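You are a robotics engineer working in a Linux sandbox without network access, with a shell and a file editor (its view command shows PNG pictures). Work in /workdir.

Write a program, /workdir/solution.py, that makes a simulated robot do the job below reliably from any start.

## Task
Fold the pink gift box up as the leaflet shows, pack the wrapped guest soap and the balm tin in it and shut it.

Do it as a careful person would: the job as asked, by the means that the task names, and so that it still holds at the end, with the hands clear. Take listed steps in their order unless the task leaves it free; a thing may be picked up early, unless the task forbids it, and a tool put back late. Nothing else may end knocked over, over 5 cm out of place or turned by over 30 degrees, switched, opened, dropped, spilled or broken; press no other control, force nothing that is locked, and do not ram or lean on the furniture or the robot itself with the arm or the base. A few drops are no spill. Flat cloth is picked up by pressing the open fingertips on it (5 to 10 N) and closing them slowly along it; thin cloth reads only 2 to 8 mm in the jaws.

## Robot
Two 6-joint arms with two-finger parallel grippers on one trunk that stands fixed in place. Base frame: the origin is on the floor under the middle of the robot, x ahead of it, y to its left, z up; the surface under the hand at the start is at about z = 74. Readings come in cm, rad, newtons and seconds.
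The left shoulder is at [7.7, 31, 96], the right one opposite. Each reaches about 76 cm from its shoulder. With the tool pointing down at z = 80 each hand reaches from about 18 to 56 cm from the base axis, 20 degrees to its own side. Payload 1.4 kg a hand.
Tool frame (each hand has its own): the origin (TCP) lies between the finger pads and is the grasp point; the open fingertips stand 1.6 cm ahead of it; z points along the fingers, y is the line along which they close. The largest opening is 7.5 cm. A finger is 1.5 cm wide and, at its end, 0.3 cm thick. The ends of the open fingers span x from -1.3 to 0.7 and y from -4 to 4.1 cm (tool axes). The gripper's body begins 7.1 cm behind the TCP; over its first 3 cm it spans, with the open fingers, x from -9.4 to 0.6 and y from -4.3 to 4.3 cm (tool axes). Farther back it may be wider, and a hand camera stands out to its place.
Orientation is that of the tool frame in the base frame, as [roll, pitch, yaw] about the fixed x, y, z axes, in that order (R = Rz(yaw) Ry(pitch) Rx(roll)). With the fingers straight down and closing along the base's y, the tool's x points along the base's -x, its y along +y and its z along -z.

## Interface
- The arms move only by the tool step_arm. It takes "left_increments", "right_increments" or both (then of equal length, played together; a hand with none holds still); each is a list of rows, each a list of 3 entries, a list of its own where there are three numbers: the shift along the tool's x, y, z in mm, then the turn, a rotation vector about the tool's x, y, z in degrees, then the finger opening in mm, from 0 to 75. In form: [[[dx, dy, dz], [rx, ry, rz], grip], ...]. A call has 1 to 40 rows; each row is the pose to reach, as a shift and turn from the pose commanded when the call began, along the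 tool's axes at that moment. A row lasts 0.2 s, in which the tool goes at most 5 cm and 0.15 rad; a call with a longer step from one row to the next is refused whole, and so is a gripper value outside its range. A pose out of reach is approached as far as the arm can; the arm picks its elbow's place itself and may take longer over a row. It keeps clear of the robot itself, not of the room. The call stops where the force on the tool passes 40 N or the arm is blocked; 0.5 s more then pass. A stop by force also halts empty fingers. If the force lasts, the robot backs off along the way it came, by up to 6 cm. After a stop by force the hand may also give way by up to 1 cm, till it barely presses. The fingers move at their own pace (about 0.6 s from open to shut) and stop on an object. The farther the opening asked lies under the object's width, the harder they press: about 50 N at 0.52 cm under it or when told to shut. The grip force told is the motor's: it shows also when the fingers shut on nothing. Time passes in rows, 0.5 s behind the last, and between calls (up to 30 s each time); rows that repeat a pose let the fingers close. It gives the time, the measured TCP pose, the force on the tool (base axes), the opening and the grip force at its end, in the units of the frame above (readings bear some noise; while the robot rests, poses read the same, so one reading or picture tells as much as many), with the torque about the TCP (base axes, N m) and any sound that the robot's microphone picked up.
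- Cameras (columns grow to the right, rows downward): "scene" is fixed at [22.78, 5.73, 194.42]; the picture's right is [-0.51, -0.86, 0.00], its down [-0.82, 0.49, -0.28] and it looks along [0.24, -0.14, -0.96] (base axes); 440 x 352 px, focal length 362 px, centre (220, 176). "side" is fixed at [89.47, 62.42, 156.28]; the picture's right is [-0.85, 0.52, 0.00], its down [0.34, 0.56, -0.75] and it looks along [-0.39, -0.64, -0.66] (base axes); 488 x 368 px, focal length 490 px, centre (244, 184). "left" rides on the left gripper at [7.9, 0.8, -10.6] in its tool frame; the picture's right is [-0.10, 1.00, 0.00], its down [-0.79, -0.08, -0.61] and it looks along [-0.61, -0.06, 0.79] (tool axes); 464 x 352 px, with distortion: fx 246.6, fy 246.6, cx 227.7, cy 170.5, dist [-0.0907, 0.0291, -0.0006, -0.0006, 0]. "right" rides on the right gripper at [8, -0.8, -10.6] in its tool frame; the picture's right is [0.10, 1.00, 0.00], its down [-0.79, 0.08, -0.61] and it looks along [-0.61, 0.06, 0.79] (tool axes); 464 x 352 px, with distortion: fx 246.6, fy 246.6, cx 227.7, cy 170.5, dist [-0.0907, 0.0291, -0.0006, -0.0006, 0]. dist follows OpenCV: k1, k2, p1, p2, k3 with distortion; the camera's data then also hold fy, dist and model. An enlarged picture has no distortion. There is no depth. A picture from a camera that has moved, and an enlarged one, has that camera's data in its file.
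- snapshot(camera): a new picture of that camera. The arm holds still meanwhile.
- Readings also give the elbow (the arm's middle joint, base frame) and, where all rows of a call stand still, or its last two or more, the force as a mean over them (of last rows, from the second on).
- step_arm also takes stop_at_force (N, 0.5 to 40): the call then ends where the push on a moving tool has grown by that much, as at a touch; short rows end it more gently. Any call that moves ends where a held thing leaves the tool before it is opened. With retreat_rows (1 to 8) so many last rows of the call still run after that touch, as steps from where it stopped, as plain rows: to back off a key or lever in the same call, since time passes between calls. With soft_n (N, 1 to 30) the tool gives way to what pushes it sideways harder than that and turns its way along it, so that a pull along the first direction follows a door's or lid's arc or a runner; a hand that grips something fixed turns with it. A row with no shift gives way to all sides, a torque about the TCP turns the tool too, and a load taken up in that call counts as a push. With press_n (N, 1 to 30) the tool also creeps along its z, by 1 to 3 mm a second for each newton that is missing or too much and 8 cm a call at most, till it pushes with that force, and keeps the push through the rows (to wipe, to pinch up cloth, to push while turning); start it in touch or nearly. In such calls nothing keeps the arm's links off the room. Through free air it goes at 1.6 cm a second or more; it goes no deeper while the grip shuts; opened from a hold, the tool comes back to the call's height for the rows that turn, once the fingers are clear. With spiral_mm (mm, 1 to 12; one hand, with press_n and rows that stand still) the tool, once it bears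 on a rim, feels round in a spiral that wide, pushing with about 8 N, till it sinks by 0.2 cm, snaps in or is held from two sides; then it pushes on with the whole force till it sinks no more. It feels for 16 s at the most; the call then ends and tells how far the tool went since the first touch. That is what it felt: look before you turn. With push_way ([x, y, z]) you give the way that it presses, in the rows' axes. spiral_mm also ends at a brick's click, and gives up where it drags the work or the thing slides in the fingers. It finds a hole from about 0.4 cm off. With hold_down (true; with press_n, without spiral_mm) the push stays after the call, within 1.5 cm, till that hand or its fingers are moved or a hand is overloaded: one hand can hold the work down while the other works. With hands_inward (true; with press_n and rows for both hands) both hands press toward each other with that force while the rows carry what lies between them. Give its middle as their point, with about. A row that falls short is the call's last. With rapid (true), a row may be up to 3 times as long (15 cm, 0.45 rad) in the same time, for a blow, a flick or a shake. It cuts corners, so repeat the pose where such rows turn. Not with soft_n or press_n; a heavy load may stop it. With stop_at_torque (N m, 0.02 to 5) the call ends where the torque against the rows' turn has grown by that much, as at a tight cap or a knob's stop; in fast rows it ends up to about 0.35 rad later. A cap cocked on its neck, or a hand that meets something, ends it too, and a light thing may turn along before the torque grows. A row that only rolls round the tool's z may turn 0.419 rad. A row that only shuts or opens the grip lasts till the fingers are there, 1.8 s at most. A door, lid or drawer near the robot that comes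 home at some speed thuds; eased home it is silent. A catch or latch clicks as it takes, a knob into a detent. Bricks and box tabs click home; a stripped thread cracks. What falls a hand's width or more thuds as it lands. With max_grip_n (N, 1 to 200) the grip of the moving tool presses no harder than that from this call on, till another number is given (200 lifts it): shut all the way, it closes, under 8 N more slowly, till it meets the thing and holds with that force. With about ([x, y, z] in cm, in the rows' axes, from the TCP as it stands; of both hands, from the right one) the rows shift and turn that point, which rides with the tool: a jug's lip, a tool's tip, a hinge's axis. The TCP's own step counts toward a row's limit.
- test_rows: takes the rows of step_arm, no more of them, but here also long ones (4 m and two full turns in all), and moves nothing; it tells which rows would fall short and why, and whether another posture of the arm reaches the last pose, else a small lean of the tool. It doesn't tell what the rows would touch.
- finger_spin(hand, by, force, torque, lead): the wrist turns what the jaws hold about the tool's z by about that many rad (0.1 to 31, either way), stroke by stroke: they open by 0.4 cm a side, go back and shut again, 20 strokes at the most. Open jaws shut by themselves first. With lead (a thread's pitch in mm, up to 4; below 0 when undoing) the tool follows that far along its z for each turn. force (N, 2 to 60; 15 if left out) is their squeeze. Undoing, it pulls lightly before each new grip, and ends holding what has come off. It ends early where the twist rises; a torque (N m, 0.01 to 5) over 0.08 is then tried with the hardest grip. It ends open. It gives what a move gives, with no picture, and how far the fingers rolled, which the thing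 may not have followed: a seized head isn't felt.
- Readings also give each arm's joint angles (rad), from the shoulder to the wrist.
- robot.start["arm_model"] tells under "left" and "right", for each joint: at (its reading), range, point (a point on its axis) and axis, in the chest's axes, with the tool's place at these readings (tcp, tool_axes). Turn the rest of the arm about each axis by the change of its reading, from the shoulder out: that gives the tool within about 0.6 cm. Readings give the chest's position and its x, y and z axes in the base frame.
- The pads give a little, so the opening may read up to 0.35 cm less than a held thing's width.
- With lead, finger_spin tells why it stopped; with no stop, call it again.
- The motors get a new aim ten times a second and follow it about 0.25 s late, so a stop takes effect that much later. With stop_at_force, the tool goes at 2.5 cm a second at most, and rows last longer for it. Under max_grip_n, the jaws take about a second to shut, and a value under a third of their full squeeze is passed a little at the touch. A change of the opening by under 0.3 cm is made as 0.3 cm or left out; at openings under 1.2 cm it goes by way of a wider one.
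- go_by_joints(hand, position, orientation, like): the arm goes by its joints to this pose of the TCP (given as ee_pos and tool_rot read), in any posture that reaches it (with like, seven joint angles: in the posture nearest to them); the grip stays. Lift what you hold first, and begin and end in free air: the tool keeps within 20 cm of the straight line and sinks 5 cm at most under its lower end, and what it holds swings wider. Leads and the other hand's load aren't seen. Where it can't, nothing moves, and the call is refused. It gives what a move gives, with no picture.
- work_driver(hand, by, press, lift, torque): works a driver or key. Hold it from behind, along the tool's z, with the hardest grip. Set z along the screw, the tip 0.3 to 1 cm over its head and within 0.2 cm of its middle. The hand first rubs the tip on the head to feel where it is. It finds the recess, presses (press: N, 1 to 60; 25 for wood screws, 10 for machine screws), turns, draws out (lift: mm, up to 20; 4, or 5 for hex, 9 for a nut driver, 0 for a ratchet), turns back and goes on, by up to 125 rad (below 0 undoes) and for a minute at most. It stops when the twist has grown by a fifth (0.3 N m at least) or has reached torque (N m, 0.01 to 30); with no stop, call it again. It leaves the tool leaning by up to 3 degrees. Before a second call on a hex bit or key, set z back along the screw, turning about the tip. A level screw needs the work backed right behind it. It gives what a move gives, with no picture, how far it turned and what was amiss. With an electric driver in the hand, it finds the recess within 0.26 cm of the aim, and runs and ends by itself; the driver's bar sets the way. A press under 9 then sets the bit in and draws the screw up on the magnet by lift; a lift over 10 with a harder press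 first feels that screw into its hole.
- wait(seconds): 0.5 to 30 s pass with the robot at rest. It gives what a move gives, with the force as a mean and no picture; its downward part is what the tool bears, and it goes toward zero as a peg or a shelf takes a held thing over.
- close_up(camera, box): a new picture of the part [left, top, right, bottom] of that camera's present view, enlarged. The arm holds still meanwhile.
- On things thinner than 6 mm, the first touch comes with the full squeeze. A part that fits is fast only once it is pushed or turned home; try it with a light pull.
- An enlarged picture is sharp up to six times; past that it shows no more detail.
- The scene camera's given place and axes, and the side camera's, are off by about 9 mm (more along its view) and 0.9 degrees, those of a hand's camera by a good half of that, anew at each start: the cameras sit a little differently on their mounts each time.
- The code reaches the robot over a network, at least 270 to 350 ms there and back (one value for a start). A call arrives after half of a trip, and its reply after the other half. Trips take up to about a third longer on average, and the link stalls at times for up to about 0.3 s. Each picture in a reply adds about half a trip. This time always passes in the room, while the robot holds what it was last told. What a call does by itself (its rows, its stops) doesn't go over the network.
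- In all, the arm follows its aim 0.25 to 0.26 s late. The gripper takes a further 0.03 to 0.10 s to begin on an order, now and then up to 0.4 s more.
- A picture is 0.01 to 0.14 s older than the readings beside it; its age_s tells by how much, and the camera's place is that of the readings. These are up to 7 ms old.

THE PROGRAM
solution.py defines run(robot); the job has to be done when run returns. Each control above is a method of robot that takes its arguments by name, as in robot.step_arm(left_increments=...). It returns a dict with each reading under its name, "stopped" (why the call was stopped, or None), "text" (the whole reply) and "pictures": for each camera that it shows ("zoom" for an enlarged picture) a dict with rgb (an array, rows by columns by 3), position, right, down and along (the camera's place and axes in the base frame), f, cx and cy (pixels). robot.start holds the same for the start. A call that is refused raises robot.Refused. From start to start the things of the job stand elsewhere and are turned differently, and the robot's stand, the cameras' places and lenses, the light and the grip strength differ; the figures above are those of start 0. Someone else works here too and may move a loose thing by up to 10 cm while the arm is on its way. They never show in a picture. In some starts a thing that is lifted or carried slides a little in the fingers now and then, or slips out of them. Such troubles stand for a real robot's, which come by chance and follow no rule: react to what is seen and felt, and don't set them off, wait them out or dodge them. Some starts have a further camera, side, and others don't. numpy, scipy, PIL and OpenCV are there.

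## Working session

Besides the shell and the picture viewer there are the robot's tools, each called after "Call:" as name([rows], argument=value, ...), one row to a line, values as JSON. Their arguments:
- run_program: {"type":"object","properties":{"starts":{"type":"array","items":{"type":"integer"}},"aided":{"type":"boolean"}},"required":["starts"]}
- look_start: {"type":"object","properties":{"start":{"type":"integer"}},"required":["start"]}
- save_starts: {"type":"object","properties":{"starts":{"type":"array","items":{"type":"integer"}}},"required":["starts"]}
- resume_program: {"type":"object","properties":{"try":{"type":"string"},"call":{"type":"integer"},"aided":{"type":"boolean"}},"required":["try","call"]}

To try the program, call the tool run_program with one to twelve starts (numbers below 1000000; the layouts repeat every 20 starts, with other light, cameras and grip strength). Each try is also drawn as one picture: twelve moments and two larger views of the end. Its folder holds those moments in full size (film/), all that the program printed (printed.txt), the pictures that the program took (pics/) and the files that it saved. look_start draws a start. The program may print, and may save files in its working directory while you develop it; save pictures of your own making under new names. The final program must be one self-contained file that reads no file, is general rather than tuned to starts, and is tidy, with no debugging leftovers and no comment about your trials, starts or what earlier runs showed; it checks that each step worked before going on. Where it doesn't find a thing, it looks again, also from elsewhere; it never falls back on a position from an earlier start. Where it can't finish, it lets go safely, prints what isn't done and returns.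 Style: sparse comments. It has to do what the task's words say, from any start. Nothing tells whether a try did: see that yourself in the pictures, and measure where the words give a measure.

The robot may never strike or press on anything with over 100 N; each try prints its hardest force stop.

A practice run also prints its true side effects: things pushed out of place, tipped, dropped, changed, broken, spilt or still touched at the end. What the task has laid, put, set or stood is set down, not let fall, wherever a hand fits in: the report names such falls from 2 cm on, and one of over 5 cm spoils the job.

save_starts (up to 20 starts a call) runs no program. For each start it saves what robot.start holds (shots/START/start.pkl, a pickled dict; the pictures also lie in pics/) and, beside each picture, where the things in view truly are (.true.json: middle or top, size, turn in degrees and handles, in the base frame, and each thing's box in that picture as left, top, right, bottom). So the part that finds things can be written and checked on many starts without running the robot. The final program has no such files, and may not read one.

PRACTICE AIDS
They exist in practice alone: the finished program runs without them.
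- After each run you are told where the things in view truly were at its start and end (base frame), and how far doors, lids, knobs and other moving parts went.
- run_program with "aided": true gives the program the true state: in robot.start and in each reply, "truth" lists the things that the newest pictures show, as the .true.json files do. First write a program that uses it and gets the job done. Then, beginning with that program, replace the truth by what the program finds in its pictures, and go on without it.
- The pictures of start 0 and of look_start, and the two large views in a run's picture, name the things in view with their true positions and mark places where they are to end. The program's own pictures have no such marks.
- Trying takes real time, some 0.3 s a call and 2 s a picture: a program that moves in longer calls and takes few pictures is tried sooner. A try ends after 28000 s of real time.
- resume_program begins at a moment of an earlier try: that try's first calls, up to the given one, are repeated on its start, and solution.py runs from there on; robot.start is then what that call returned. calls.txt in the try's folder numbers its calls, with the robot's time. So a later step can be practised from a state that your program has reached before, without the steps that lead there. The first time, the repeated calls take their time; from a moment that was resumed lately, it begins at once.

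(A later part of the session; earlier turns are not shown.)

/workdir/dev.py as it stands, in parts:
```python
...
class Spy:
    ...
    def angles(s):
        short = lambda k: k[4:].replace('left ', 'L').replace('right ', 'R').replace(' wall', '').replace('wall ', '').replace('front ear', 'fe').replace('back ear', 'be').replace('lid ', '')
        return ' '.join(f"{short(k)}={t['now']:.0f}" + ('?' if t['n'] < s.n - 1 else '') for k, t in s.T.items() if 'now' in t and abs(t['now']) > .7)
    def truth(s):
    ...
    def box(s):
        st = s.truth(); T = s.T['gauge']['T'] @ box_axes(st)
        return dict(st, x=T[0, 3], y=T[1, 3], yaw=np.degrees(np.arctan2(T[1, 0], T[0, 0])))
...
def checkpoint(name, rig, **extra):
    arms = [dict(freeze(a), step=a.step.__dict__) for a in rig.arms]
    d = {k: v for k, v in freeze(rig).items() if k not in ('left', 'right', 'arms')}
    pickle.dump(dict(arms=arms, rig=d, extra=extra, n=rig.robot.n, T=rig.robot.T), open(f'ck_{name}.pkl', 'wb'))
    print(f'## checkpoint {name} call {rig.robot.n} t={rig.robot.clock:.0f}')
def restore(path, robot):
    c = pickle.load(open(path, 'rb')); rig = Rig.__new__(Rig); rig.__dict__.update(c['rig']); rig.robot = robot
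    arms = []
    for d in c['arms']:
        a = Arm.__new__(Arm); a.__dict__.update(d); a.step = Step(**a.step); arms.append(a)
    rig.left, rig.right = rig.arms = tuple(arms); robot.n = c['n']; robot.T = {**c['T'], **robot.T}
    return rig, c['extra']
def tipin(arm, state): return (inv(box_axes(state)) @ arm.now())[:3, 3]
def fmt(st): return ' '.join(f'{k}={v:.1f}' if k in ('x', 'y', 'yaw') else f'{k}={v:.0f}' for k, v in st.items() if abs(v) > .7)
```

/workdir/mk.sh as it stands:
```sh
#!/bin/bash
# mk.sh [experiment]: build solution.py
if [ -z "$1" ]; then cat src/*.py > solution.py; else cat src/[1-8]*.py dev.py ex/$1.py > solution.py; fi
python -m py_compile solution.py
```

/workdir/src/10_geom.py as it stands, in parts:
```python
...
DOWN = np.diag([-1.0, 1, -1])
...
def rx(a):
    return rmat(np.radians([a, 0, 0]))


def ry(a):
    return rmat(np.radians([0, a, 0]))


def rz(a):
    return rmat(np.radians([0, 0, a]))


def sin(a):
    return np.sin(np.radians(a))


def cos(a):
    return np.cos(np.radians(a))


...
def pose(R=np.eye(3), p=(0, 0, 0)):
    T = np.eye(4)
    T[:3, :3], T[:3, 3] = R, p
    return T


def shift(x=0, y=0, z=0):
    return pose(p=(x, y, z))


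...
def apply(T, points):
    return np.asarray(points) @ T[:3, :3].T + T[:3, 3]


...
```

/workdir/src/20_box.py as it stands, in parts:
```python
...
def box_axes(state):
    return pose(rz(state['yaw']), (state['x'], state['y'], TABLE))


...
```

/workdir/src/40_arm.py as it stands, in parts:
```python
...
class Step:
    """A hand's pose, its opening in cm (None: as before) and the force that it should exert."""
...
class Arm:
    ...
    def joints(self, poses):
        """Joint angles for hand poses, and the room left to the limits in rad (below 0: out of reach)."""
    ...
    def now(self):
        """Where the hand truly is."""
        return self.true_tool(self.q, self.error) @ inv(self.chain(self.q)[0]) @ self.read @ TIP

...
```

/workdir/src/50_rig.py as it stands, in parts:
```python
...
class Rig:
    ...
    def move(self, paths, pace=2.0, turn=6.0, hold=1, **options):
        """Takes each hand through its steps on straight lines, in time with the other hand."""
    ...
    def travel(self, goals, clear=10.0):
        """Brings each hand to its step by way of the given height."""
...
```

Call:
resume_program(try="012_start4", call=41, aided=true)

```text
start 4: the program ran to its end; ended at 142 s after 36 calls; force stops 0; side effects: none; picture: runs/015_start4/film.png
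truly, at the start (base frame, cm): pink gift box middle [32.2, -17.3, 74.1], turned -93.0 degrees; wrapped guest soap middle [43.8, 26.1, 75.4], turned -95.0 degrees; pink gift box inside top [32.6, -17.4, 74.3], turned -93.0 degrees; balm tin middle [43.0, 16.8, 75.3], turned -95.0 degrees; pink gift box back wall middle [41.2, -17.8, 74.1], turned to -0.0 degrees (shut 90.0, open 0.0); pink gift box left inner wall middle [33.1, 2.3, 74.1], turned to 0.0 degrees (shut 90.0, open 0.0); pink gift box left wall top middle [32.9, -1.4, 74.1], turned to 0.0 degrees (shut 90.0, open 0.0); pink gift box left back ear middle [41.6, -6.8, 74.1], turned to 0.0 degrees (shut 90.0, open 0.0); pink gift box left outer wall middle [32.7, -5.1, 74.1], turned to -0.0 degrees (shut 90.0, open 0.0); pink gift box front wall middle [23.1, -16.9, 74.1], turned to -0.0 degrees (shut 90.0, open 0.0); pink gift box right back ear middle [40.5, -28.8, 74.1], turned to 0.0 degrees (shut 90.0, open 0.0); pink gift box right outer wall middle [31.6, -29.6, 74.1], turned to -0.0 degrees (shut 90.0, open 0.0); pink gift box lid middle [50.1, -18.2, 74.1], turned to -0.0 degrees (shut 90.0, open 0.0); pink gift box left front ear middle [23.8, -5.9, 74.1], turned to -0.0 degrees (shut 90.0, open 0.0); pink gift box left lid wing middle [50.6, -8.0, 74.1], turned to 0.0 degrees (shut 90.0, open 0.0); bamboo tray middle [43.4, 22.0, 74.6], turned -95.0 degrees
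truly, at the end (base frame, cm): pink gift box middle [37.0, -17.5, 74.1], turned -179.0 degrees; wrapped guest soap middle [43.8, 26.1, 75.4], turned -95.0 degrees; pink gift box inside top [37.0, -17.9, 74.3], turned -179.0 degrees; balm tin middle [43.0, 16.8, 75.3], turned -95.0 degrees; pink gift box back wall middle [37.1, -26.6, 74.1], turned to -0.0 degrees (shut 90.0, open 0.0); pink gift box lid middle [37.2, -35.5, 74.1], turned to 0.0 degrees (shut 90.0, open 0.0); pink gift box right back ear middle [26.1, -26.6, 74.2], turned to 0.1 degrees (shut 90.0, open 0.0); pink gift box left back ear middle [48.1, -26.3, 74.2], turned to 0.1 degrees (shut 90.0, open 0.0); pink gift box front wall middle [36.9, -8.5, 74.2], turned to 0.1 degrees (shut 90.0, open 0.0); pink gift box right lid wing middle [27.0, -35.6, 74.2], turned to 0.1 degrees (shut 90.0, open 0.0); pink gift box left lid wing middle [47.5, -35.3, 74.2], turned to 0.1 degrees (shut 90.0, open 0.0); pink gift box right outer wall middle [24.7, -17.7, 74.2], turned to 0.0 degrees (shut 90.0, open 0.0); pink gift box left outer wall middle [49.2, -17.3, 74.2], turned to 0.0 degrees (shut 90.0, open 0.0); pink gift box right front ear middle [25.8, -8.8, 74.2], turned to 0.1 degrees (shut 90.0, open 0.0); pink gift box tuck flap middle [37.4, -44.0, 74.2], turned to 0.1 degrees (shut 90.0, open 0.0); pink gift box left front ear middle [47.9, -8.4, 74.2], turned to 0.1 degrees (shut 90.0, open 0.0)
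truly, parts that move: pink gift box back wall turns from 90 (shut) to 0 (open) degrees: -0 at the start, -0 to -0 on the way, -0 at the end; pink gift box left inner wall turns from 90 (shut) to 0 (open) degrees: 0 at the start, 0 to 0 on the way, 0 at the end; pink gift box left wall top turns from 90 (shut) to 0 (open) degrees: 0 at the start, 0 to 0 on the way, 0 at the end; pink gift box left back ear turns from 90 (shut) to 0 (open) degrees: 0 at the start, 0 to 0.1 on the way, 0.1 at the end; pink gift box left outer wall turns from 90 (shut) to 0 (open) degrees: -0 at the start, -0 to -0 on the way, 0 at the end; pink gift box front wall turns from 90 (shut) to 0 (open) degrees: -0 at the start, -0 to 0.1 on the way, 0.1 at the end; pink gift box right back ear turns from 90 (shut) to 0 (open) degrees: 0 at the start, 0 to 0.1 on the way, 0.1 at the end; pink gift box right outer wall turns from 90 (shut) to 0 (open) degrees: -0 at the start, -0 to -0 on the way, 0 at the end
dragged x=36.2 y=-17.6 yaw=-74.4
dragged x=37.6 y=-17.1 yaw=-88.4
## checkpoint drag call 45 t=91
in [29.65  0.21  0.05] [ 0.3 -2.6  0.9] 
5 [29.34 -0.03  1.68] 
12 [28.71 -0.14  4.39] 
20 [27.28 -0.23  7.32] 
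28 [25.42  0.05 10.1 ] 
35 [22.88  0.02 11.86] 
20 10 [20.04  0.04  9.81] 
16 8 [16.24  0.02  7.99] 
12 5 [12.32  0.07  4.94] 
9.5 4.2 [ 9.85 -0.25  3.73] 
70 [ 7.01 -0.32  4.8 ]  x=37.6 y=-17.1 yaw=-88.6
90 [ 5.1  -0.32  5.19]  x=37.6 y=-17.1 yaw=-88.6
110 [ 3.33 -0.32  4.7 ]  x=37.6 y=-17.1 yaw=-88.6
130 [ 1.92 -0.51  3.67]  x=37.6 y=-17.1 yaw=-88.6
## checkpoint 130 call 64 t=122
out  x=37.6 y=-17.0 yaw=-88.5
145 [ 1.15 -0.61  2.72]  x=37.6 y=-17.0 yaw=-88.5
160 [ 0.86 -0.17  1.23]  x=37.6 y=-17.0 yaw=-88.5
170 [ 0.9  -0.3   0.24]  x=37.6 y=-17.0 yaw=-88.5
178 [ 0.92 -0.26  0.18]  x=37.6 y=-17.0 yaw=-88.5
## checkpoint 178 call 70 t=132
160 [ 0.91 -0.35  0.87]  x=37.6 y=-17.0 yaw=-88.5
140 [ 1.61 -0.55  2.93]  x=37.6 y=-17.0 yaw=-88.5
120 [ 2.97 -0.21  4.36]  x=37.6 y=-17.0 yaw=-88.5
100 [ 4.9  -0.25  4.91]  x=37.6 y=-17.0 yaw=-88.5
80 [ 6.91 -0.16  4.76]  x=37.6 y=-17.0 yaw=-88.5
60 [ 8.46 -0.23  3.89]  x=37.6 y=-17.0 yaw=-88.5
## checkpoint up call 77 t=142
```

```bash
cd /workdir && cat > ex/e10.py <<'E'
def run(robot):
    robot=Spy(robot); rig,ex=restore('/workdir/runs/015_start4/ck_drag.pkl',robot)
    L,R=rig.arms; box=robot.box(); B=box_axes(box)
    def S(u,z,tilt,v=0,force=(0,0,0),grip=0,yaw=90): return Step(B@pose(ry(tilt)@rz(yaw)@DOWN,(u,v,z)),grip,B[:3,:3]@force)
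    rig.travel({L:S(-3.5,2.5,-50),R:S(31,2,5)})
    rig.move({L:[S(-3.5,.3,-50),S(-3.5,.3,-50,force=(0,0,-9))]},pace=.7)
    for yaw,tilt,F in ((90,0,2),(90,0,4),(90,20,2),(90,20,4),(90,35,2),(90,35,4),(180,0,3),(180,20,3),(0,0,3)):
        h=.3 if yaw==90 else .6; z=h*sin(tilt); e=29.4+h*cos(tilt)
        T=lambda u,dz,f: S(u,z+dz,tilt,force=f,yaw=yaw)
        if R.joints(T(31,2,(0,0,0)).pose)[1]<.05: print('skip',yaw,tilt); continue
        rig.travel({R:T(31,2,(0,0,0))},2)
        rig.move({R:[T(31,0,(0,0,0)),T(31,0,(0,0,-1.5)),T(e,0,(-F,0,-1))]},pace=.4); s=f'{yaw} {tilt} {F} in {tipin(R,box)} {B[:3,:3].T@R.force}'
        for dz in (.7,1.6):
            rig.move({R:[T(e,dz,(-F,0,0))]},pace=.3); s+=f' | {tipin(R,box)[::2]} {robot.angles()}'
        print(s)
        rig.move({R:[T(e,.3,(0,0,0)),T(31,.5,(0,0,0)),T(31,2,(0,0,0))]},pace=.6); box=robot.box(); B=box_axes(box)
E
./mk.sh e10
```

```text
(no output)
```

Call:
resume_program(try="015_start4", call=45, aided=true)

```text
start 4: the program ran to its end; ended at 192 s after 42 calls; force stops 0; side effects: gift box is still touched; picture: runs/016_start4/film.png
truly, at the start (base frame, cm): pink gift box middle [32.2, -17.3, 74.1], turned -93.0 degrees; wrapped guest soap middle [43.8, 26.1, 75.4], turned -95.0 degrees; pink gift box inside top [32.6, -17.4, 74.3], turned -93.0 degrees; balm tin middle [43.0, 16.8, 75.3], turned -95.0 degrees; pink gift box back wall middle [41.2, -17.8, 74.1], turned to -0.0 degrees (shut 90.0, open 0.0); pink gift box left inner wall middle [33.1, 2.3, 74.1], turned to 0.0 degrees (shut 90.0, open 0.0); pink gift box left wall top middle [32.9, -1.4, 74.1], turned to 0.0 degrees (shut 90.0, open 0.0); pink gift box left back ear middle [41.6, -6.8,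 74.1], turned to 0.0 degrees (shut 90.0, open 0.0); pink gift box left outer wall middle [32.7, -5.1, 74.1], turned to -0.0 degrees (shut 90.0, open 0.0); pink gift box front wall middle [23.1, -16.9, 74.1], turned to -0.0 degrees (shut 90.0, open 0.0); pink gift box right back ear middle [40.5, -28.8, 74.1], turned to 0.0 degrees (shut 90.0, open 0.0); pink gift box right outer wall middle [31.6, -29.6, 74.1], turned to -0.0 degrees (shut 90.0, open 0.0); pink gift box lid middle [50.1, -18.2, 74.1], turned to -0.0 degrees (shut 90.0, open 0.0); pink gift box left front ear middle [23.8, -5.9, 74.1], turned to -0.0 degrees (shut 90.0, open 0.0); pink gift box left lid wing middle [50.6, -8.0, 74.1], turned to 0.0 degrees (shut 90.0, open 0.0); bamboo tray middle [43.4, 22.0, 74.6], turned -95.0 degrees
truly, at the end (base frame, cm): pink gift box middle [37.0, -17.5, 74.1], turned -179.0 degrees; wrapped guest soap middle [43.8, 26.1, 75.4], turned -95.0 degrees; pink gift box inside top [37.1, -17.9, 74.3], turned -179.0 degrees; balm tin middle [43.0, 16.8, 75.3], turned -95.0 degrees; pink gift box front wall middle [36.9, -8.5, 74.2], turned to 0.1 degrees (shut 90.0, open 0.0); pink gift box tuck flap middle [37.5, -44.0, 74.2], turned to 0.2 degrees (shut 90.0, open 0.0); pink gift box right front ear middle [25.9, -8.8, 74.2], turned to 0.1 degrees (shut 90.0, open 0.0); pink gift box left front ear middle [47.9, -8.4, 74.2], turned to 0.0 degrees (shut 90.0, open 0.0); pink gift box lid middle [37.3, -35.5, 74.2], turned to 0.0 degrees (shut 90.0, open 0.0); pink gift box right outer wall middle [24.8, -17.7, 74.2], turned to 0.0 degrees (shut 90.0, open 0.0); pink gift box left outer wall middle [49.3, -17.3, 74.1], turned to 0.0 degrees (shut 90.0, open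 0.0); pink gift box back wall middle [37.2, -26.6, 74.1], turned to -0.0 degrees (shut 90.0, open 0.0); pink gift box right lid wing middle [27.1, -35.6, 74.2], turned to 0.1 degrees (shut 90.0, open 0.0); pink gift box left lid wing middle [47.5, -35.3, 74.2], turned to 0.1 degrees (shut 90.0, open 0.0); pink gift box right wall top middle [21.1, -17.8, 74.2], turned to -0.0 degrees (shut 90.0, open 0.0); pink gift box left wall top middle [53.0, -17.3, 74.2], turned to 0.0 degrees (shut 90.0, open 0.0)
truly, parts that move: pink gift box back wall turns from 90 (shut) to 0 (open) degrees: -0 at the start, -0 to 1.9 on the way, -0 at the end; pink gift box left inner wall turns from 90 (shut) to 0 (open) degrees: 0 at the start, 0 to 0 on the way, 0 at the end; pink gift box left wall top turns from 90 (shut) to 0 (open) degrees: 0 at the start, 0 to 0 on the way, 0 at the end; pink gift box left back ear turns from 90 (shut) to 0 (open) degrees: 0 at the start, 0 to 0.1 on the way, 0.1 at the end; pink gift box left outer wall turns from 90 (shut) to 0 (open) degrees: -0 at the start, -0 to -0 on the way, 0 at the end; pink gift box front wall turns from 90 (shut) to 0 (open) degrees: -0 at the start, -0 to 0.1 on the way, 0.1 at the end; pink gift box right back ear turns from 90 (shut) to 0 (open) degrees: 0 at the start, 0 to 0.1 on the way, 0.1 at the end; pink gift box right outer wall turns from 90 (shut) to 0 (open) degrees: -0 at the start, -0 to 0.1 on the way, 0 at the end
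90 0 2 in [29.78  0.2   0.01] [1.93 0.95 1.5 ] | [29.69  0.39]  | [29.06  1.31] 
90 0 4 in [29.62 -0.07  0.04] [ 3.68 -0.89 -1.2 ] | [29.62  0.46] lid=1 | [29.59  1.44] back=2 lid=2
90 20 2 in [29.68  0.29  0.11] [3.46 2.52 0.4 ] | [29.65  0.37]  | [29.63  1.27] back=2 lid=2
90 20 4 in [29.58  0.08  0.13] [6.77 2.83 2.6 ] | [29.55  0.29]  | [29.55  1.1 ] back=1 lid=1
90 35 2 in [29.67  0.01  0.17] [4.78 3.18 1.6 ] | [29.64  0.39]  | [28.97  1.39] 
90 35 4 in [29.6  -0.17  0.17] [6.42 0.74 1.4 ] | [29.57  0.52]  | [28.09  1.6 ] 
180 0 3 in [30.23 -0.11 -0.04] [ 5.38  3.07 -1.  ] | [30.13  0.49]  | [29.02  1.28] 
skip 180 20
0 0 3 in [30.06 -0.07  0.05] [5.84 1.34 1.9 ] | [30.07  0.27]  | [28.52  1.25]
```

```bash
cd /workdir && cat > ex/e10.py <<'E'
def run(robot):
    robot=Spy(robot); rig,ex=restore('/workdir/runs/015_start4/ck_drag.pkl',robot)
    L,R=rig.arms; box=robot.box(); B=box_axes(box)
    def S(u,z,tilt,v=0,force=(0,0,0),grip=0,yaw=90): return Step(B@pose(ry(tilt)@rz(yaw)@DOWN,(u-grip/2*cos(tilt),v,z+grip/2*sin(tilt))),grip,B[:3,:3]@force)
    rig.travel({L:S(-3.5,2.5,-50),R:S(31,2,5)})
    rig.move({L:[S(-3.5,.3,-50),S(-3.5,.3,-50,force=(0,0,-9))]},pace=.7)
    for tilt,F in ((7,1.5),(7,3),(14,1.5),(14,3),(22,1.5),(22,3),(32,1.5),(32,3),(45,3)):
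        z=.3*sin(tilt); e=29.4
        T=lambda u,dz,f: S(u,z+dz,tilt,force=f,grip=7)
        fin=lambda: apply(inv(B)@R.now(),(0,-3.5*np.sign((inv(B)@R.now())[0,1]*-1),0))
        rig.travel({R:T(31,2,(0,0,0))},2)
        rig.move({R:[T(31,0,(0,0,0)),T(31,0,(0,0,-1.5)),T(e,0,(-F,0,-1))]},pace=.4); s=f'{tilt} {F} in {fin()} {B[:3,:3].T@R.force}'
        for dz in (.7,2.5):
            rig.move({R:[T(e-dz*.08,dz,(-F,0,0))]},pace=.3); s+=f' | {fin()[::2]} {robot.angles()}'
        print(s)
        rig.move({R:[T(e,.3,(0,0,0)),T(31,.5,(0,0,0)),T(31,2,(0,0,0))]},pace=.6); box=robot.box(); B=box_axes(box)
E
./mk.sh e10
```

```text
(no output)
```

Call:
resume_program(try="015_start4", call=45, aided=true)

```text
start 4: the program crashed; ended at 195 s after 44 calls; force stops 0; side effects: gift box is still touched; picture: runs/017_start4/film.png
truly, at the start (base frame, cm): pink gift box middle [32.2, -17.3, 74.1], turned -93.0 degrees; wrapped guest soap middle [43.8, 26.1, 75.4], turned -95.0 degrees; pink gift box inside top [32.6, -17.4, 74.3], turned -93.0 degrees; balm tin middle [43.0, 16.8, 75.3], turned -95.0 degrees; pink gift box back wall middle [41.2, -17.8, 74.1], turned to -0.0 degrees (shut 90.0, open 0.0); pink gift box left inner wall middle [33.1, 2.3, 74.1], turned to 0.0 degrees (shut 90.0, open 0.0); pink gift box left wall top middle [32.9, -1.4, 74.1], turned to 0.0 degrees (shut 90.0, open 0.0); pink gift box left back ear middle [41.6, -6.8, 74.1], turned to 0.0 degrees (shut 90.0, open 0.0); pink gift box left outer wall middle [32.7, -5.1, 74.1], turned to -0.0 degrees (shut 90.0, open 0.0); pink gift box front wall middle [23.1, -16.9, 74.1], turned to -0.0 degrees (shut 90.0, open 0.0); pink gift box right back ear middle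 [40.5, -28.8, 74.1], turned to 0.0 degrees (shut 90.0, open 0.0); pink gift box right outer wall middle [31.6, -29.6, 74.1], turned to -0.0 degrees (shut 90.0, open 0.0); pink gift box lid middle [50.1, -18.2, 74.1], turned to -0.0 degrees (shut 90.0, open 0.0); pink gift box left front ear middle [23.8, -5.9, 74.1], turned to -0.0 degrees (shut 90.0, open 0.0); pink gift box left lid wing middle [50.6, -8.0, 74.1], turned to 0.0 degrees (shut 90.0, open 0.0); bamboo tray middle [43.4, 22.0, 74.6], turned -95.0 degrees
truly, at the end (base frame, cm): pink gift box middle [37.0, -17.5, 74.1], turned -179.0 degrees; wrapped guest soap middle [43.8, 26.1, 75.4], turned -95.0 degrees; pink gift box inside top [37.1, -17.9, 74.3], turned -179.0 degrees; balm tin middle [43.0, 16.8, 75.3], turned -95.0 degrees; pink gift box front wall middle [36.9, -8.5, 74.2], turned to 0.1 degrees (shut 90.0, open 0.0); pink gift box tuck flap middle [37.5, -44.0, 74.2], turned to 0.5 degrees (shut 90.0, open 0.0); pink gift box right front ear middle [25.9, -8.8, 74.2], turned to 0.1 degrees (shut 90.0, open 0.0); pink gift box left front ear middle [47.9, -8.4, 74.2], turned to 0.0 degrees (shut 90.0, open 0.0); pink gift box lid middle [37.3, -35.5, 74.1], turned to 0.0 degrees (shut 90.0, open 0.0); pink gift box right outer wall middle [24.8, -17.7, 74.1], turned to 0.0 degrees (shut 90.0, open 0.0); pink gift box left outer wall middle [49.3, -17.3, 74.1], turned to 0.0 degrees (shut 90.0, open 0.0); pink gift box back wall middle [37.2, -26.6, 74.1], turned to -0.0 degrees (shut 90.0, open 0.0); pink gift box right lid wing middle [27.1, -35.6, 74.2], turned to 0.2 degrees (shut 90.0, open 0.0); pink gift box right wall top middle [21.1, -17.8, 74.2], turned to -0.0 degrees (shut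 90.0, open 0.0); pink gift box left wall top middle [53.0, -17.3, 74.2], turned to 0.0 degrees (shut 90.0, open 0.0); pink gift box left lid wing middle [47.5, -35.3, 74.2], turned to 0.2 degrees (shut 90.0, open 0.0)
truly, parts that move: pink gift box back wall turns from 90 (shut) to 0 (open) degrees: -0 at the start, -0 to 3.2 on the way, -0 at the end; pink gift box left inner wall turns from 90 (shut) to 0 (open) degrees: 0 at the start, 0 to 0 on the way, 0 at the end; pink gift box left wall top turns from 90 (shut) to 0 (open) degrees: 0 at the start, 0 to 0 on the way, 0 at the end; pink gift box left back ear turns from 90 (shut) to 0 (open) degrees: 0 at the start, 0 to 0.1 on the way, 0.1 at the end; pink gift box left outer wall turns from 90 (shut) to 0 (open) degrees: -0 at the start, -0 to -0 on the way, 0 at the end; pink gift box front wall turns from 90 (shut) to 0 (open) degrees: -0 at the start, -0 to 0.1 on the way, 0.1 at the end; pink gift box right back ear turns from 90 (shut) to 0 (open) degrees: 0 at the start, 0 to 0.1 on the way, 0.1 at the end; pink gift box right outer wall turns from 90 (shut) to 0 (open) degrees: -0 at the start, -0 to -0 on the way, 0 at the end
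7 1.5 in [29.51  0.1   0.05] [2.75 1.93 1.4 ] | [29.44  0.44]  | [28.88  2.53] 
7 3 in [29.38 -0.03  0.05] [4.83 1.18 0.5 ] | [29.36  0.42]  | [29.28  2.2 ] back=3 lid=3
14 1.5 in [29.45  0.2   0.12] [2.84 1.73 0.9 ] | [29.42  0.44]  | [29.35  2.09] back=3 lid=3
14 3 in [29.39  0.02  0.07] [ 2.85 -1.87  0.7 ] | [29.39  0.56]  | [29.23  2.41] back=3 lid=3
22 1.5 in [29.59  0.12  0.14] [3.68 3.01 1.3 ] | [29.43  0.39]  | [29.35  2.13] back=3 lid=3
22 3 in [29.42 -0.18  0.15] [ 2.77 -1.17  0.2 ] | [29.38  0.52]  | [29.25  2.42] back=3 lid=3
32 1.5 in [29.6   0.15  0.21] [3.04 1.63 1.4 ] | [29.54  0.51]  | [28.8   2.45] 
32 3 in [29.5   0.17  0.22] [5.85 1.84 0.9 ] | [29.49  0.49]  | [28.24  2.64] 
   [88] >> right hand out of reach, approached as far as the arm can: row 3 (row 3: joint 4 at its end (1 is at the shoulder); short by 1.7 cm and 0.035 rad)
   [89] >> right hand out of reach, approached as far as the arm can: row 1 (row 1: joint 4 at its end (1 is at the shoulder); short by 1.6 cm and 0.035 rad)
Traceback (most recent call last):
  File "solution.py", line 844, in run
    rig.travel({R:T(31,2,(0,0,0))},2)
    ~~~~~~~~~~^^^^^^^^^^^^^^^^^^^^^^^
  File "solution.py", line 629, in travel
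    raise Trouble('an arm could not get where it was sent')
<run_path>.Trouble: an arm could not get where it was sent
```

```bash
cd /workdir
cat > ex/e11.py <<'E'
def run(robot):
    robot=Spy(robot); rig,ex=restore('/workdir/runs/015_start4/ck_drag.pkl',robot)
    L,R=rig.arms; box=robot.box(); B=box_axes(box)
    def S(u,z,tilt,v=0,force=(0,0,0),grip=0,lean=0):
        return Step(B@pose(rx(lean)@ry(tilt)@rz(90)@DOWN,(u,v,z))@shift(y=grip/2),grip,B[:3,:3]@force)
    def show(t): print(t,tipin(R,box),robot.angles(),fmt(robot.box())[:26])
    rig.travel({L:S(-3.5,2.5,-50),R:S(31,2,16,grip=5)}); print(tipin(R,box))
    rig.move({L:[S(-3.5,.3,-50),S(-3.5,.3,-50,force=(0,0,-10))],R:[S(31,.08,16,grip=5),S(31,.08,16,force=(0,0,-1.5),grip=5)]},pace=.7)
    def arc(r,a): return 5.65+r*cos(a),r*sin(a)
    def A(a,r,t,f,grip=5,lean=0): return S(*arc(r,a),t,force=f*np.array([cos(a),0,sin(a)]),grip=grip,lean=lean)
    rig.move({R:[S(29.4,.08,16,force=(-3,0,-1),grip=5),A(2,23.75,16,-3),A(5,23.7,16,-2.5)]},pace=.4); show('up')
    for w in ((12,23.5,18,-1,5,3),(20,23.2,24,-1,5,8),(28,22.8,32,-.5,5,14),(30,20.3,38,0,3,20),(42,20.3,36,0,0,22),(60,20.5,25,4,0,22),(85,20.5,8,5,0,22),(112,20.5,-15,5,0,22),(85,20.5,5,2,0,22),(58,20.5,28,0,0,22),(56,20.5,30,0,3,22),(54,26,30,0,3,22)):
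        rig.move({R:[A(*w)]},pace=1,hold=2); show(w)
        if w[0] in(28,112): robot.snapshot(camera='side')
    checkpoint('48',rig,box=box)
    rig.move({R:[S(28,15,30,lean=15),S(24,5,38,lean=12),S(18,3,50,lean=10),S(12,3,57,lean=10)]}); show('under')
    robot.snapshot(camera='side')
    def push(a,r=5,rest=None):
        u,z=arc(r,a); f=.17*np.radians(max(0,a-(a/2 if rest is None else rest)))/r*100; n=np.array([-sin(a),0,cos(a)])
        return S(u-.3*n[0],z-.3*n[2],np.interp(a,[45,90,130,175],[57,48,25,5]),force=f*n,lean=10)
    for a in (55,70,90,110,130):
        rig.move({R:[push(a,rest=max(48,a/2))]},pace=1); show(a)
    robot.snapshot(camera='side')
    checkpoint('130',rig,box=box)
    rig.move({L:[S(-3.5,.5,-50),S(-9,2,-50),S(-21,3,-50)]}); show('out')
    for a in (145,160,170,178):
        rig.move({R:[push(a)]},pace=1); show(a)
    robot.snapshot(camera='side')
    checkpoint('178',rig,box=box)
    for a in (160,140,120,100,80,65):
        rig.move({R:[push(a,rest=87)]},pace=1); show(a)
    robot.snapshot(camera='side')
    checkpoint('up',rig,box=box)
E
./mk.sh e11
```

```text
(no output)
```

Call:
resume_program(try="015_start4", call=45, aided=true)

```text
start 4: the program ran to its end; ended at 162 s after 38 calls; force stops 0; side effects: none; picture: runs/018_start4/film.png
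truly, at the start (base frame, cm): pink gift box middle [32.2, -17.3, 74.1], turned -93.0 degrees; wrapped guest soap middle [43.8, 26.1, 75.4], turned -95.0 degrees; pink gift box inside top [32.6, -17.4, 74.3], turned -93.0 degrees; balm tin middle [43.0, 16.8, 75.3], turned -95.0 degrees; pink gift box back wall middle [41.2, -17.8, 74.1], turned to -0.0 degrees (shut 90.0, open 0.0); pink gift box left inner wall middle [33.1, 2.3, 74.1], turned to 0.0 degrees (shut 90.0, open 0.0); pink gift box left wall top middle [32.9, -1.4, 74.1], turned to 0.0 degrees (shut 90.0, open 0.0); pink gift box left back ear middle [41.6, -6.8, 74.1], turned to 0.0 degrees (shut 90.0, open 0.0); pink gift box left outer wall middle [32.7, -5.1, 74.1], turned to -0.0 degrees (shut 90.0, open 0.0); pink gift box front wall middle [23.1, -16.9, 74.1], turned to -0.0 degrees (shut 90.0, open 0.0); pink gift box right back ear middle [40.5, -28.8, 74.1], turned to 0.0 degrees (shut 90.0, open 0.0); pink gift box right outer wall middle [31.6, -29.6, 74.1], turned to -0.0 degrees (shut 90.0, open 0.0); pink gift box lid middle [50.1, -18.2, 74.1], turned to -0.0 degrees (shut 90.0, open 0.0); pink gift box left front ear middle [23.8, -5.9, 74.1], turned to -0.0 degrees (shut 90.0, open 0.0); pink gift box left lid wing middle [50.6, -8.0, 74.1], turned to 0.0 degrees (shut 90.0, open 0.0); bamboo tray middle [43.4, 22.0, 74.6], turned -95.0 degrees
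truly, at the end (base frame, cm): pink gift box middle [37.0, -17.5, 74.1], turned -179.0 degrees; wrapped guest soap middle [43.8, 26.1, 75.4], turned -95.0 degrees; pink gift box inside top [37.0, -17.9, 74.3], turned -179.0 degrees; balm tin middle [43.0, 16.8, 75.3], turned -95.0 degrees; pink gift box back wall middle [37.1, -26.5, 74.2], turned to 0.4 degrees (shut 90.0, open 0.0); pink gift box lid middle [37.2, -35.4, 74.2], turned to -0.6 degrees (shut 90.0, open 0.0); pink gift box right back ear middle [26.1, -26.5, 74.2], turned to 0.1 degrees (shut 90.0, open 0.0); pink gift box left back ear middle [48.1, -26.2, 74.2], turned to 0.1 degrees (shut 90.0, open 0.0); pink gift box front wall middle [36.8, -8.4, 74.2], turned to 0.3 degrees (shut 90.0, open 0.0); pink gift box right lid wing middle [27.0, -35.6, 74.2], turned to 0.2 degrees (shut 90.0, open 0.0); pink gift box left lid wing middle [47.5, -35.2, 74.2], turned to 0.2 degrees (shut 90.0, open 0.0); pink gift box right outer wall middle [24.7, -17.7, 74.2], turned to 0.0 degrees (shut 90.0, open 0.0); pink gift box left outer wall middle [49.2, -17.3, 74.2], turned to 0.0 degrees (shut 90.0, open 0.0); pink gift box right front ear middle [25.8, -8.7, 74.2], turned to 0.1 degrees (shut 90.0, open 0.0); pink gift box left front ear middle [47.8, -8.4, 74.2], turned to 0.1 degrees (shut 90.0, open 0.0); pink gift box tuck flap middle [37.4, -43.9, 74.2], turned to 0.8 degrees (shut 90.0, open 0.0)
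truly, parts that move: pink gift box back wall turns from 90 (shut) to 0 (open) degrees: -0 at the start, -0 to 5.9 on the way, 0.4 at the end; pink gift box left inner wall turns from 90 (shut) to 0 (open) degrees: 0 at the start, 0 to 0 on the way, 0 at the end; pink gift box left wall top turns from 90 (shut) to 0 (open) degrees: 0 at the start, 0 to 0 on the way, 0 at the end; pink gift box left back ear turns from 90 (shut) to 0 (open) degrees: 0 at the start, 0 to 0.1 on the way, 0.1 at the end; pink gift box left outer wall turns from 90 (shut) to 0 (open) degrees: -0 at the start, -0 to -0 on the way, 0 at the end; pink gift box front wall turns from 90 (shut) to 0 (open) degrees: -0 at the start, -0 to 0.3 on the way, 0.3 at the end; pink gift box right back ear turns from 90 (shut) to 0 (open) degrees: 0 at the start, 0 to 0.1 on the way, 0.1 at the end; pink gift box right outer wall turns from 90 (shut) to 0 (open) degrees: -0 at the start, -0 to -0 on the way, 0 at the end
[28.8   0.41  2.85]
up [26.92 -0.03  2.2 ] back=2 lid=2 x=37.6 y=-17.1 yaw=-88.6 b
(12, 23.5, 18, -1, 5, 3) [26.61 -0.08  5.08] back=6 lid=5 tuck flap=2 x=37.6 y=-17.1 yaw=-88.6 b
(20, 23.2, 24, -1, 5, 8) [24.78 -0.56  8.54] tuck flap=1 x=37.6 y=-17.1 yaw=-88.6 t
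(28, 22.8, 32, -0.5, 5, 14) [23.29 -0.66 11.48] tuck flap=1 x=37.6 y=-17.1 yaw=-88.6 t
(30, 20.3, 38, 0, 3, 20) [21.96 -0.51 10.82] tuck flap=1 x=37.6 y=-17.1 yaw=-88.6 t
(42, 20.3, 36, 0, 0, 22) [20.84 -0.26 13.29] tuck flap=1 x=37.6 y=-17.1 yaw=-88.6 t
(60, 20.5, 25, 4, 0, 22) [16.37  0.54 18.34] tuck flap=1 x=37.6 y=-17.1 yaw=-88.6 t
(85, 20.5, 8, 5, 0, 22) [ 7.3   1.   21.56] tuck flap=1? x=37.6 y=-17.1 yaw=-88.6 t
(112, 20.5, -15, 5, 0, 22) [-3.11  0.58 20.05] tuck flap=1? x=37.6 y=-17.1 yaw=-88.6 t
(85, 20.5, 5, 2, 0, 22) [ 7.18  0.37 20.85] tuck flap=1? x=37.6 y=-17.1 yaw=-88.6 t
(58, 20.5, 28, 0, 0, 22) [16.31 -0.3  17.26] tuck flap=1? x=37.6 y=-17.1 yaw=-88.6 t
(56, 20.5, 30, 0, 3, 22) [15.71 -0.56 17.56] tuck flap=1? x=37.6 y=-17.1 yaw=-88.6 t
(54, 26, 30, 0, 3, 22) [19.48 -0.71 21.62] tuck flap=1? x=37.6 y=-17.1 yaw=-88.6 t
## checkpoint 48 call 62 t=130
under [12.04 -0.45  2.87] tuck flap=1 x=37.6 y=-17.1 yaw=-88.6 t
55 [ 8.54 -0.4   3.71] tuck flap=1 x=37.6 y=-17.1 yaw=-88.6 t
70 [ 7.11 -0.42  4.77] tuck flap=1? x=37.6 y=-17.1 yaw=-88.6 t
90 [ 5.06 -0.63  5.37] tuck flap=1? x=37.6 y=-17.1 yaw=-88.6 t
110 [ 3.14 -0.75  4.77] tuck flap=1? x=37.6 y=-17.1 yaw=-88.6 t
130 [ 1.69 -0.7   3.61] tuck flap=1? x=37.6 y=-17.1 yaw=-88.6 t
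## checkpoint 130 call 70 t=143
out [ 1.68 -0.71  3.61] tuck flap=1? x=37.6 y=-17.0 yaw=-88.4 t
145 [ 1.   -0.74  2.68] tuck flap=1? x=37.6 y=-17.0 yaw=-88.4 t
160 [ 0.67 -0.88  1.46] tuck flap=1? x=37.6 y=-17.0 yaw=-88.4 t
170 [ 0.76 -1.03  0.49] tuck flap=1? x=37.6 y=-17.0 yaw=-88.4 t
178 [ 0.9  -1.07  0.26] tuck flap=1? x=37.6 y=-17.0 yaw=-88.4 t
## checkpoint 178 call 76 t=153
160 [ 0.97 -1.27  1.2 ] tuck flap=1? x=37.6 y=-17.0 yaw=-88.4 t
140 [ 1.49 -0.8   2.93] tuck flap=1? x=37.6 y=-17.0 yaw=-88.4 t
120 [ 2.97 -0.42  4.5 ] tuck flap=1? x=37.6 y=-17.0 yaw=-88.4 t
100 [ 4.76 -0.43  5.02] tuck flap=1? x=37.6 y=-17.0 yaw=-88.4 t
80 [ 6.66 -0.31  4.61] tuck flap=1? x=37.6 y=-17.0 yaw=-88.4 t
65 [ 7.97 -0.3   4.22] tuck flap=1 x=37.6 y=-17.0 yaw=-88.4 t
## checkpoint up call 83 t=162
```

```bash
cd /workdir && python - <<'E'
s=open('ex/e11.py').read()
s=s.replace("A(5,23.7,16,-2.5)]},pace=.4); show('up')","A(5,23.5,16,-3),A(10,23,18,-2.5,5,4),A(16,22.5,24,-2,5,9),A(24,22,32,-1.5,5,15)]},pace=.6); show('up')")
s=s.replace("(12,23.5,18,-1,5,3),(20,23.2,24,-1,5,8),(28,22.8,32,-.5,5,14),(30,20.3,38,0,3,20)","(28,20,38,0,3,20)").replace("if w[0] in(28,112)","if robot.truth()['back']<3: return\n        if w[0] in(28,112)")
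open('ex/e11.py','w').write(s)
s=open('dev.py').read()
s=s.replace(".replace('lid ', '')",".replace('lid ', '').replace(' flap', '')")
open('dev.py','w').write(s)
E
sed -i 's/fmt(robot.box())\[:26\]/fmt(robot.box())[:24]/' ex/e11.py; ./mk.sh e11
```

```text
(no output)
```

Call:
resume_program(try="015_start4", call=45, aided=true)

```text
start 4: the program ran to its end; ended at 107 s after 6 calls; force stops 0; side effects: gift box is still touched; picture: runs/019_start4/film.png
truly, at the start (base frame, cm): pink gift box middle [32.2, -17.3, 74.1], turned -93.0 degrees; wrapped guest soap middle [43.8, 26.1, 75.4], turned -95.0 degrees; pink gift box inside top [32.6, -17.4, 74.3], turned -93.0 degrees; balm tin middle [43.0, 16.8, 75.3], turned -95.0 degrees; pink gift box back wall middle [41.2, -17.8, 74.1], turned to -0.0 degrees (shut 90.0, open 0.0); pink gift box left inner wall middle [33.1, 2.3, 74.1], turned to 0.0 degrees (shut 90.0, open 0.0); pink gift box left wall top middle [32.9, -1.4, 74.1], turned to 0.0 degrees (shut 90.0, open 0.0); pink gift box left back ear middle [41.6, -6.8, 74.1], turned to 0.0 degrees (shut 90.0, open 0.0); pink gift box left outer wall middle [32.7, -5.1, 74.1], turned to -0.0 degrees (shut 90.0, open 0.0); pink gift box front wall middle [23.1, -16.9, 74.1], turned to -0.0 degrees (shut 90.0, open 0.0); pink gift box right back ear middle [40.5, -28.8, 74.1], turned to 0.0 degrees (shut 90.0, open 0.0); pink gift box right outer wall middle [31.6, -29.6, 74.1], turned to -0.0 degrees (shut 90.0, open 0.0); pink gift box lid middle [50.1, -18.2, 74.1], turned to -0.0 degrees (shut 90.0, open 0.0); pink gift box left front ear middle [23.8, -5.9, 74.1], turned to -0.0 degrees (shut 90.0, open 0.0); pink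 gift box left lid wing middle [50.6, -8.0, 74.1], turned to 0.0 degrees (shut 90.0, open 0.0); bamboo tray middle [43.4, 22.0, 74.6], turned -95.0 degrees
truly, at the end (base frame, cm): pink gift box middle [37.2, -17.2, 74.1], turned -178.0 degrees; wrapped guest soap middle [43.8, 26.1, 75.4], turned -95.0 degrees; pink gift box inside top [37.2, -17.6, 74.3], turned -178.0 degrees; balm tin middle [43.0, 16.8, 75.3], turned -95.0 degrees; pink gift box front wall middle [36.9, -8.2, 74.2], turned to 0.3 degrees (shut 90.0, open 0.0); pink gift box right front ear middle [25.9, -8.7, 74.2], turned to 0.2 degrees (shut 90.0, open 0.0); pink gift box left front ear middle [47.9, -7.9, 74.2], turned to 0.1 degrees (shut 90.0, open 0.0); pink gift box tuck flap middle [38.1, -43.5, 75.9], turned to -0.7 degrees (shut 90.0, open 0.0); pink gift box right outer wall middle [24.9, -17.6, 74.2], turned to 0.3 degrees (shut 90.0, open 0.0); pink gift box left outer wall middle [49.4, -16.8, 74.2], turned to 0.1 degrees (shut 90.0, open 0.0); pink gift box back wall middle [37.5, -26.3, 74.1], turned to -0.0 degrees (shut 90.0, open 0.0); pink gift box lid middle [37.8, -35.1, 74.9], turned to 7.5 degrees (shut 90.0, open 0.0); pink gift box right wall top middle [21.2, -17.8, 74.2], turned to -0.0 degrees (shut 90.0, open 0.0); pink gift box right lid wing middle [27.6, -35.4, 74.9], turned to 0.1 degrees (shut 90.0, open 0.0); pink gift box left wall top middle [53.2, -16.7, 74.2], turned to -0.0 degrees (shut 90.0, open 0.0); pink gift box right back ear middle [26.5, -26.5, 74.2], turned to 0.1 degrees (shut 90.0, open 0.0)
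truly, parts that move: pink gift box back wall turns from 90 (shut) to 0 (open) degrees: -0 at the start, -0 to 9.9 on the way, -0 at the end; pink gift box left inner wall turns from 90 (shut) to 0 (open) degrees: 0 at the start, 0 to 0 on the way, 0 at the end; pink gift box left wall top turns from 90 (shut) to 0 (open) degrees: 0 at the start, 0 to 0 on the way, -0 at the end; pink gift box left back ear turns from 90 (shut) to 0 (open) degrees: 0 at the start, 0 to 0.1 on the way, 0.1 at the end; pink gift box left outer wall turns from 90 (shut) to 0 (open) degrees: -0 at the start, -0 to 0.1 on the way, 0.1 at the end; pink gift box front wall turns from 90 (shut) to 0 (open) degrees: -0 at the start, -0 to 0.3 on the way, 0.3 at the end; pink gift box right back ear turns from 90 (shut) to 0 (open) degrees: 0 at the start, 0 to 0.1 on the way, 0.1 at the end; pink gift box right outer wall turns from 90 (shut) to 0 (open) degrees: -0 at the start, -0 to 0.3 on the way, 0.3 at the end
[28.8   0.41  2.85]
up [25.48 -0.39  9.48] back=10 lid=12 tuck=5 x=37.7 y=-17.1 yaw=-88.6
(28, 20, 38, 0, 3, 20) [25.81  0.11  9.55] back=8 lid=15 tuck=9 x=37.7 y=-16.8 yaw=-87.8
(42, 20.3, 36, 0, 0, 22) [20.99 -0.23 13.2 ] lid=8 x=37.8 y=-16.7 yaw=-87.5
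```

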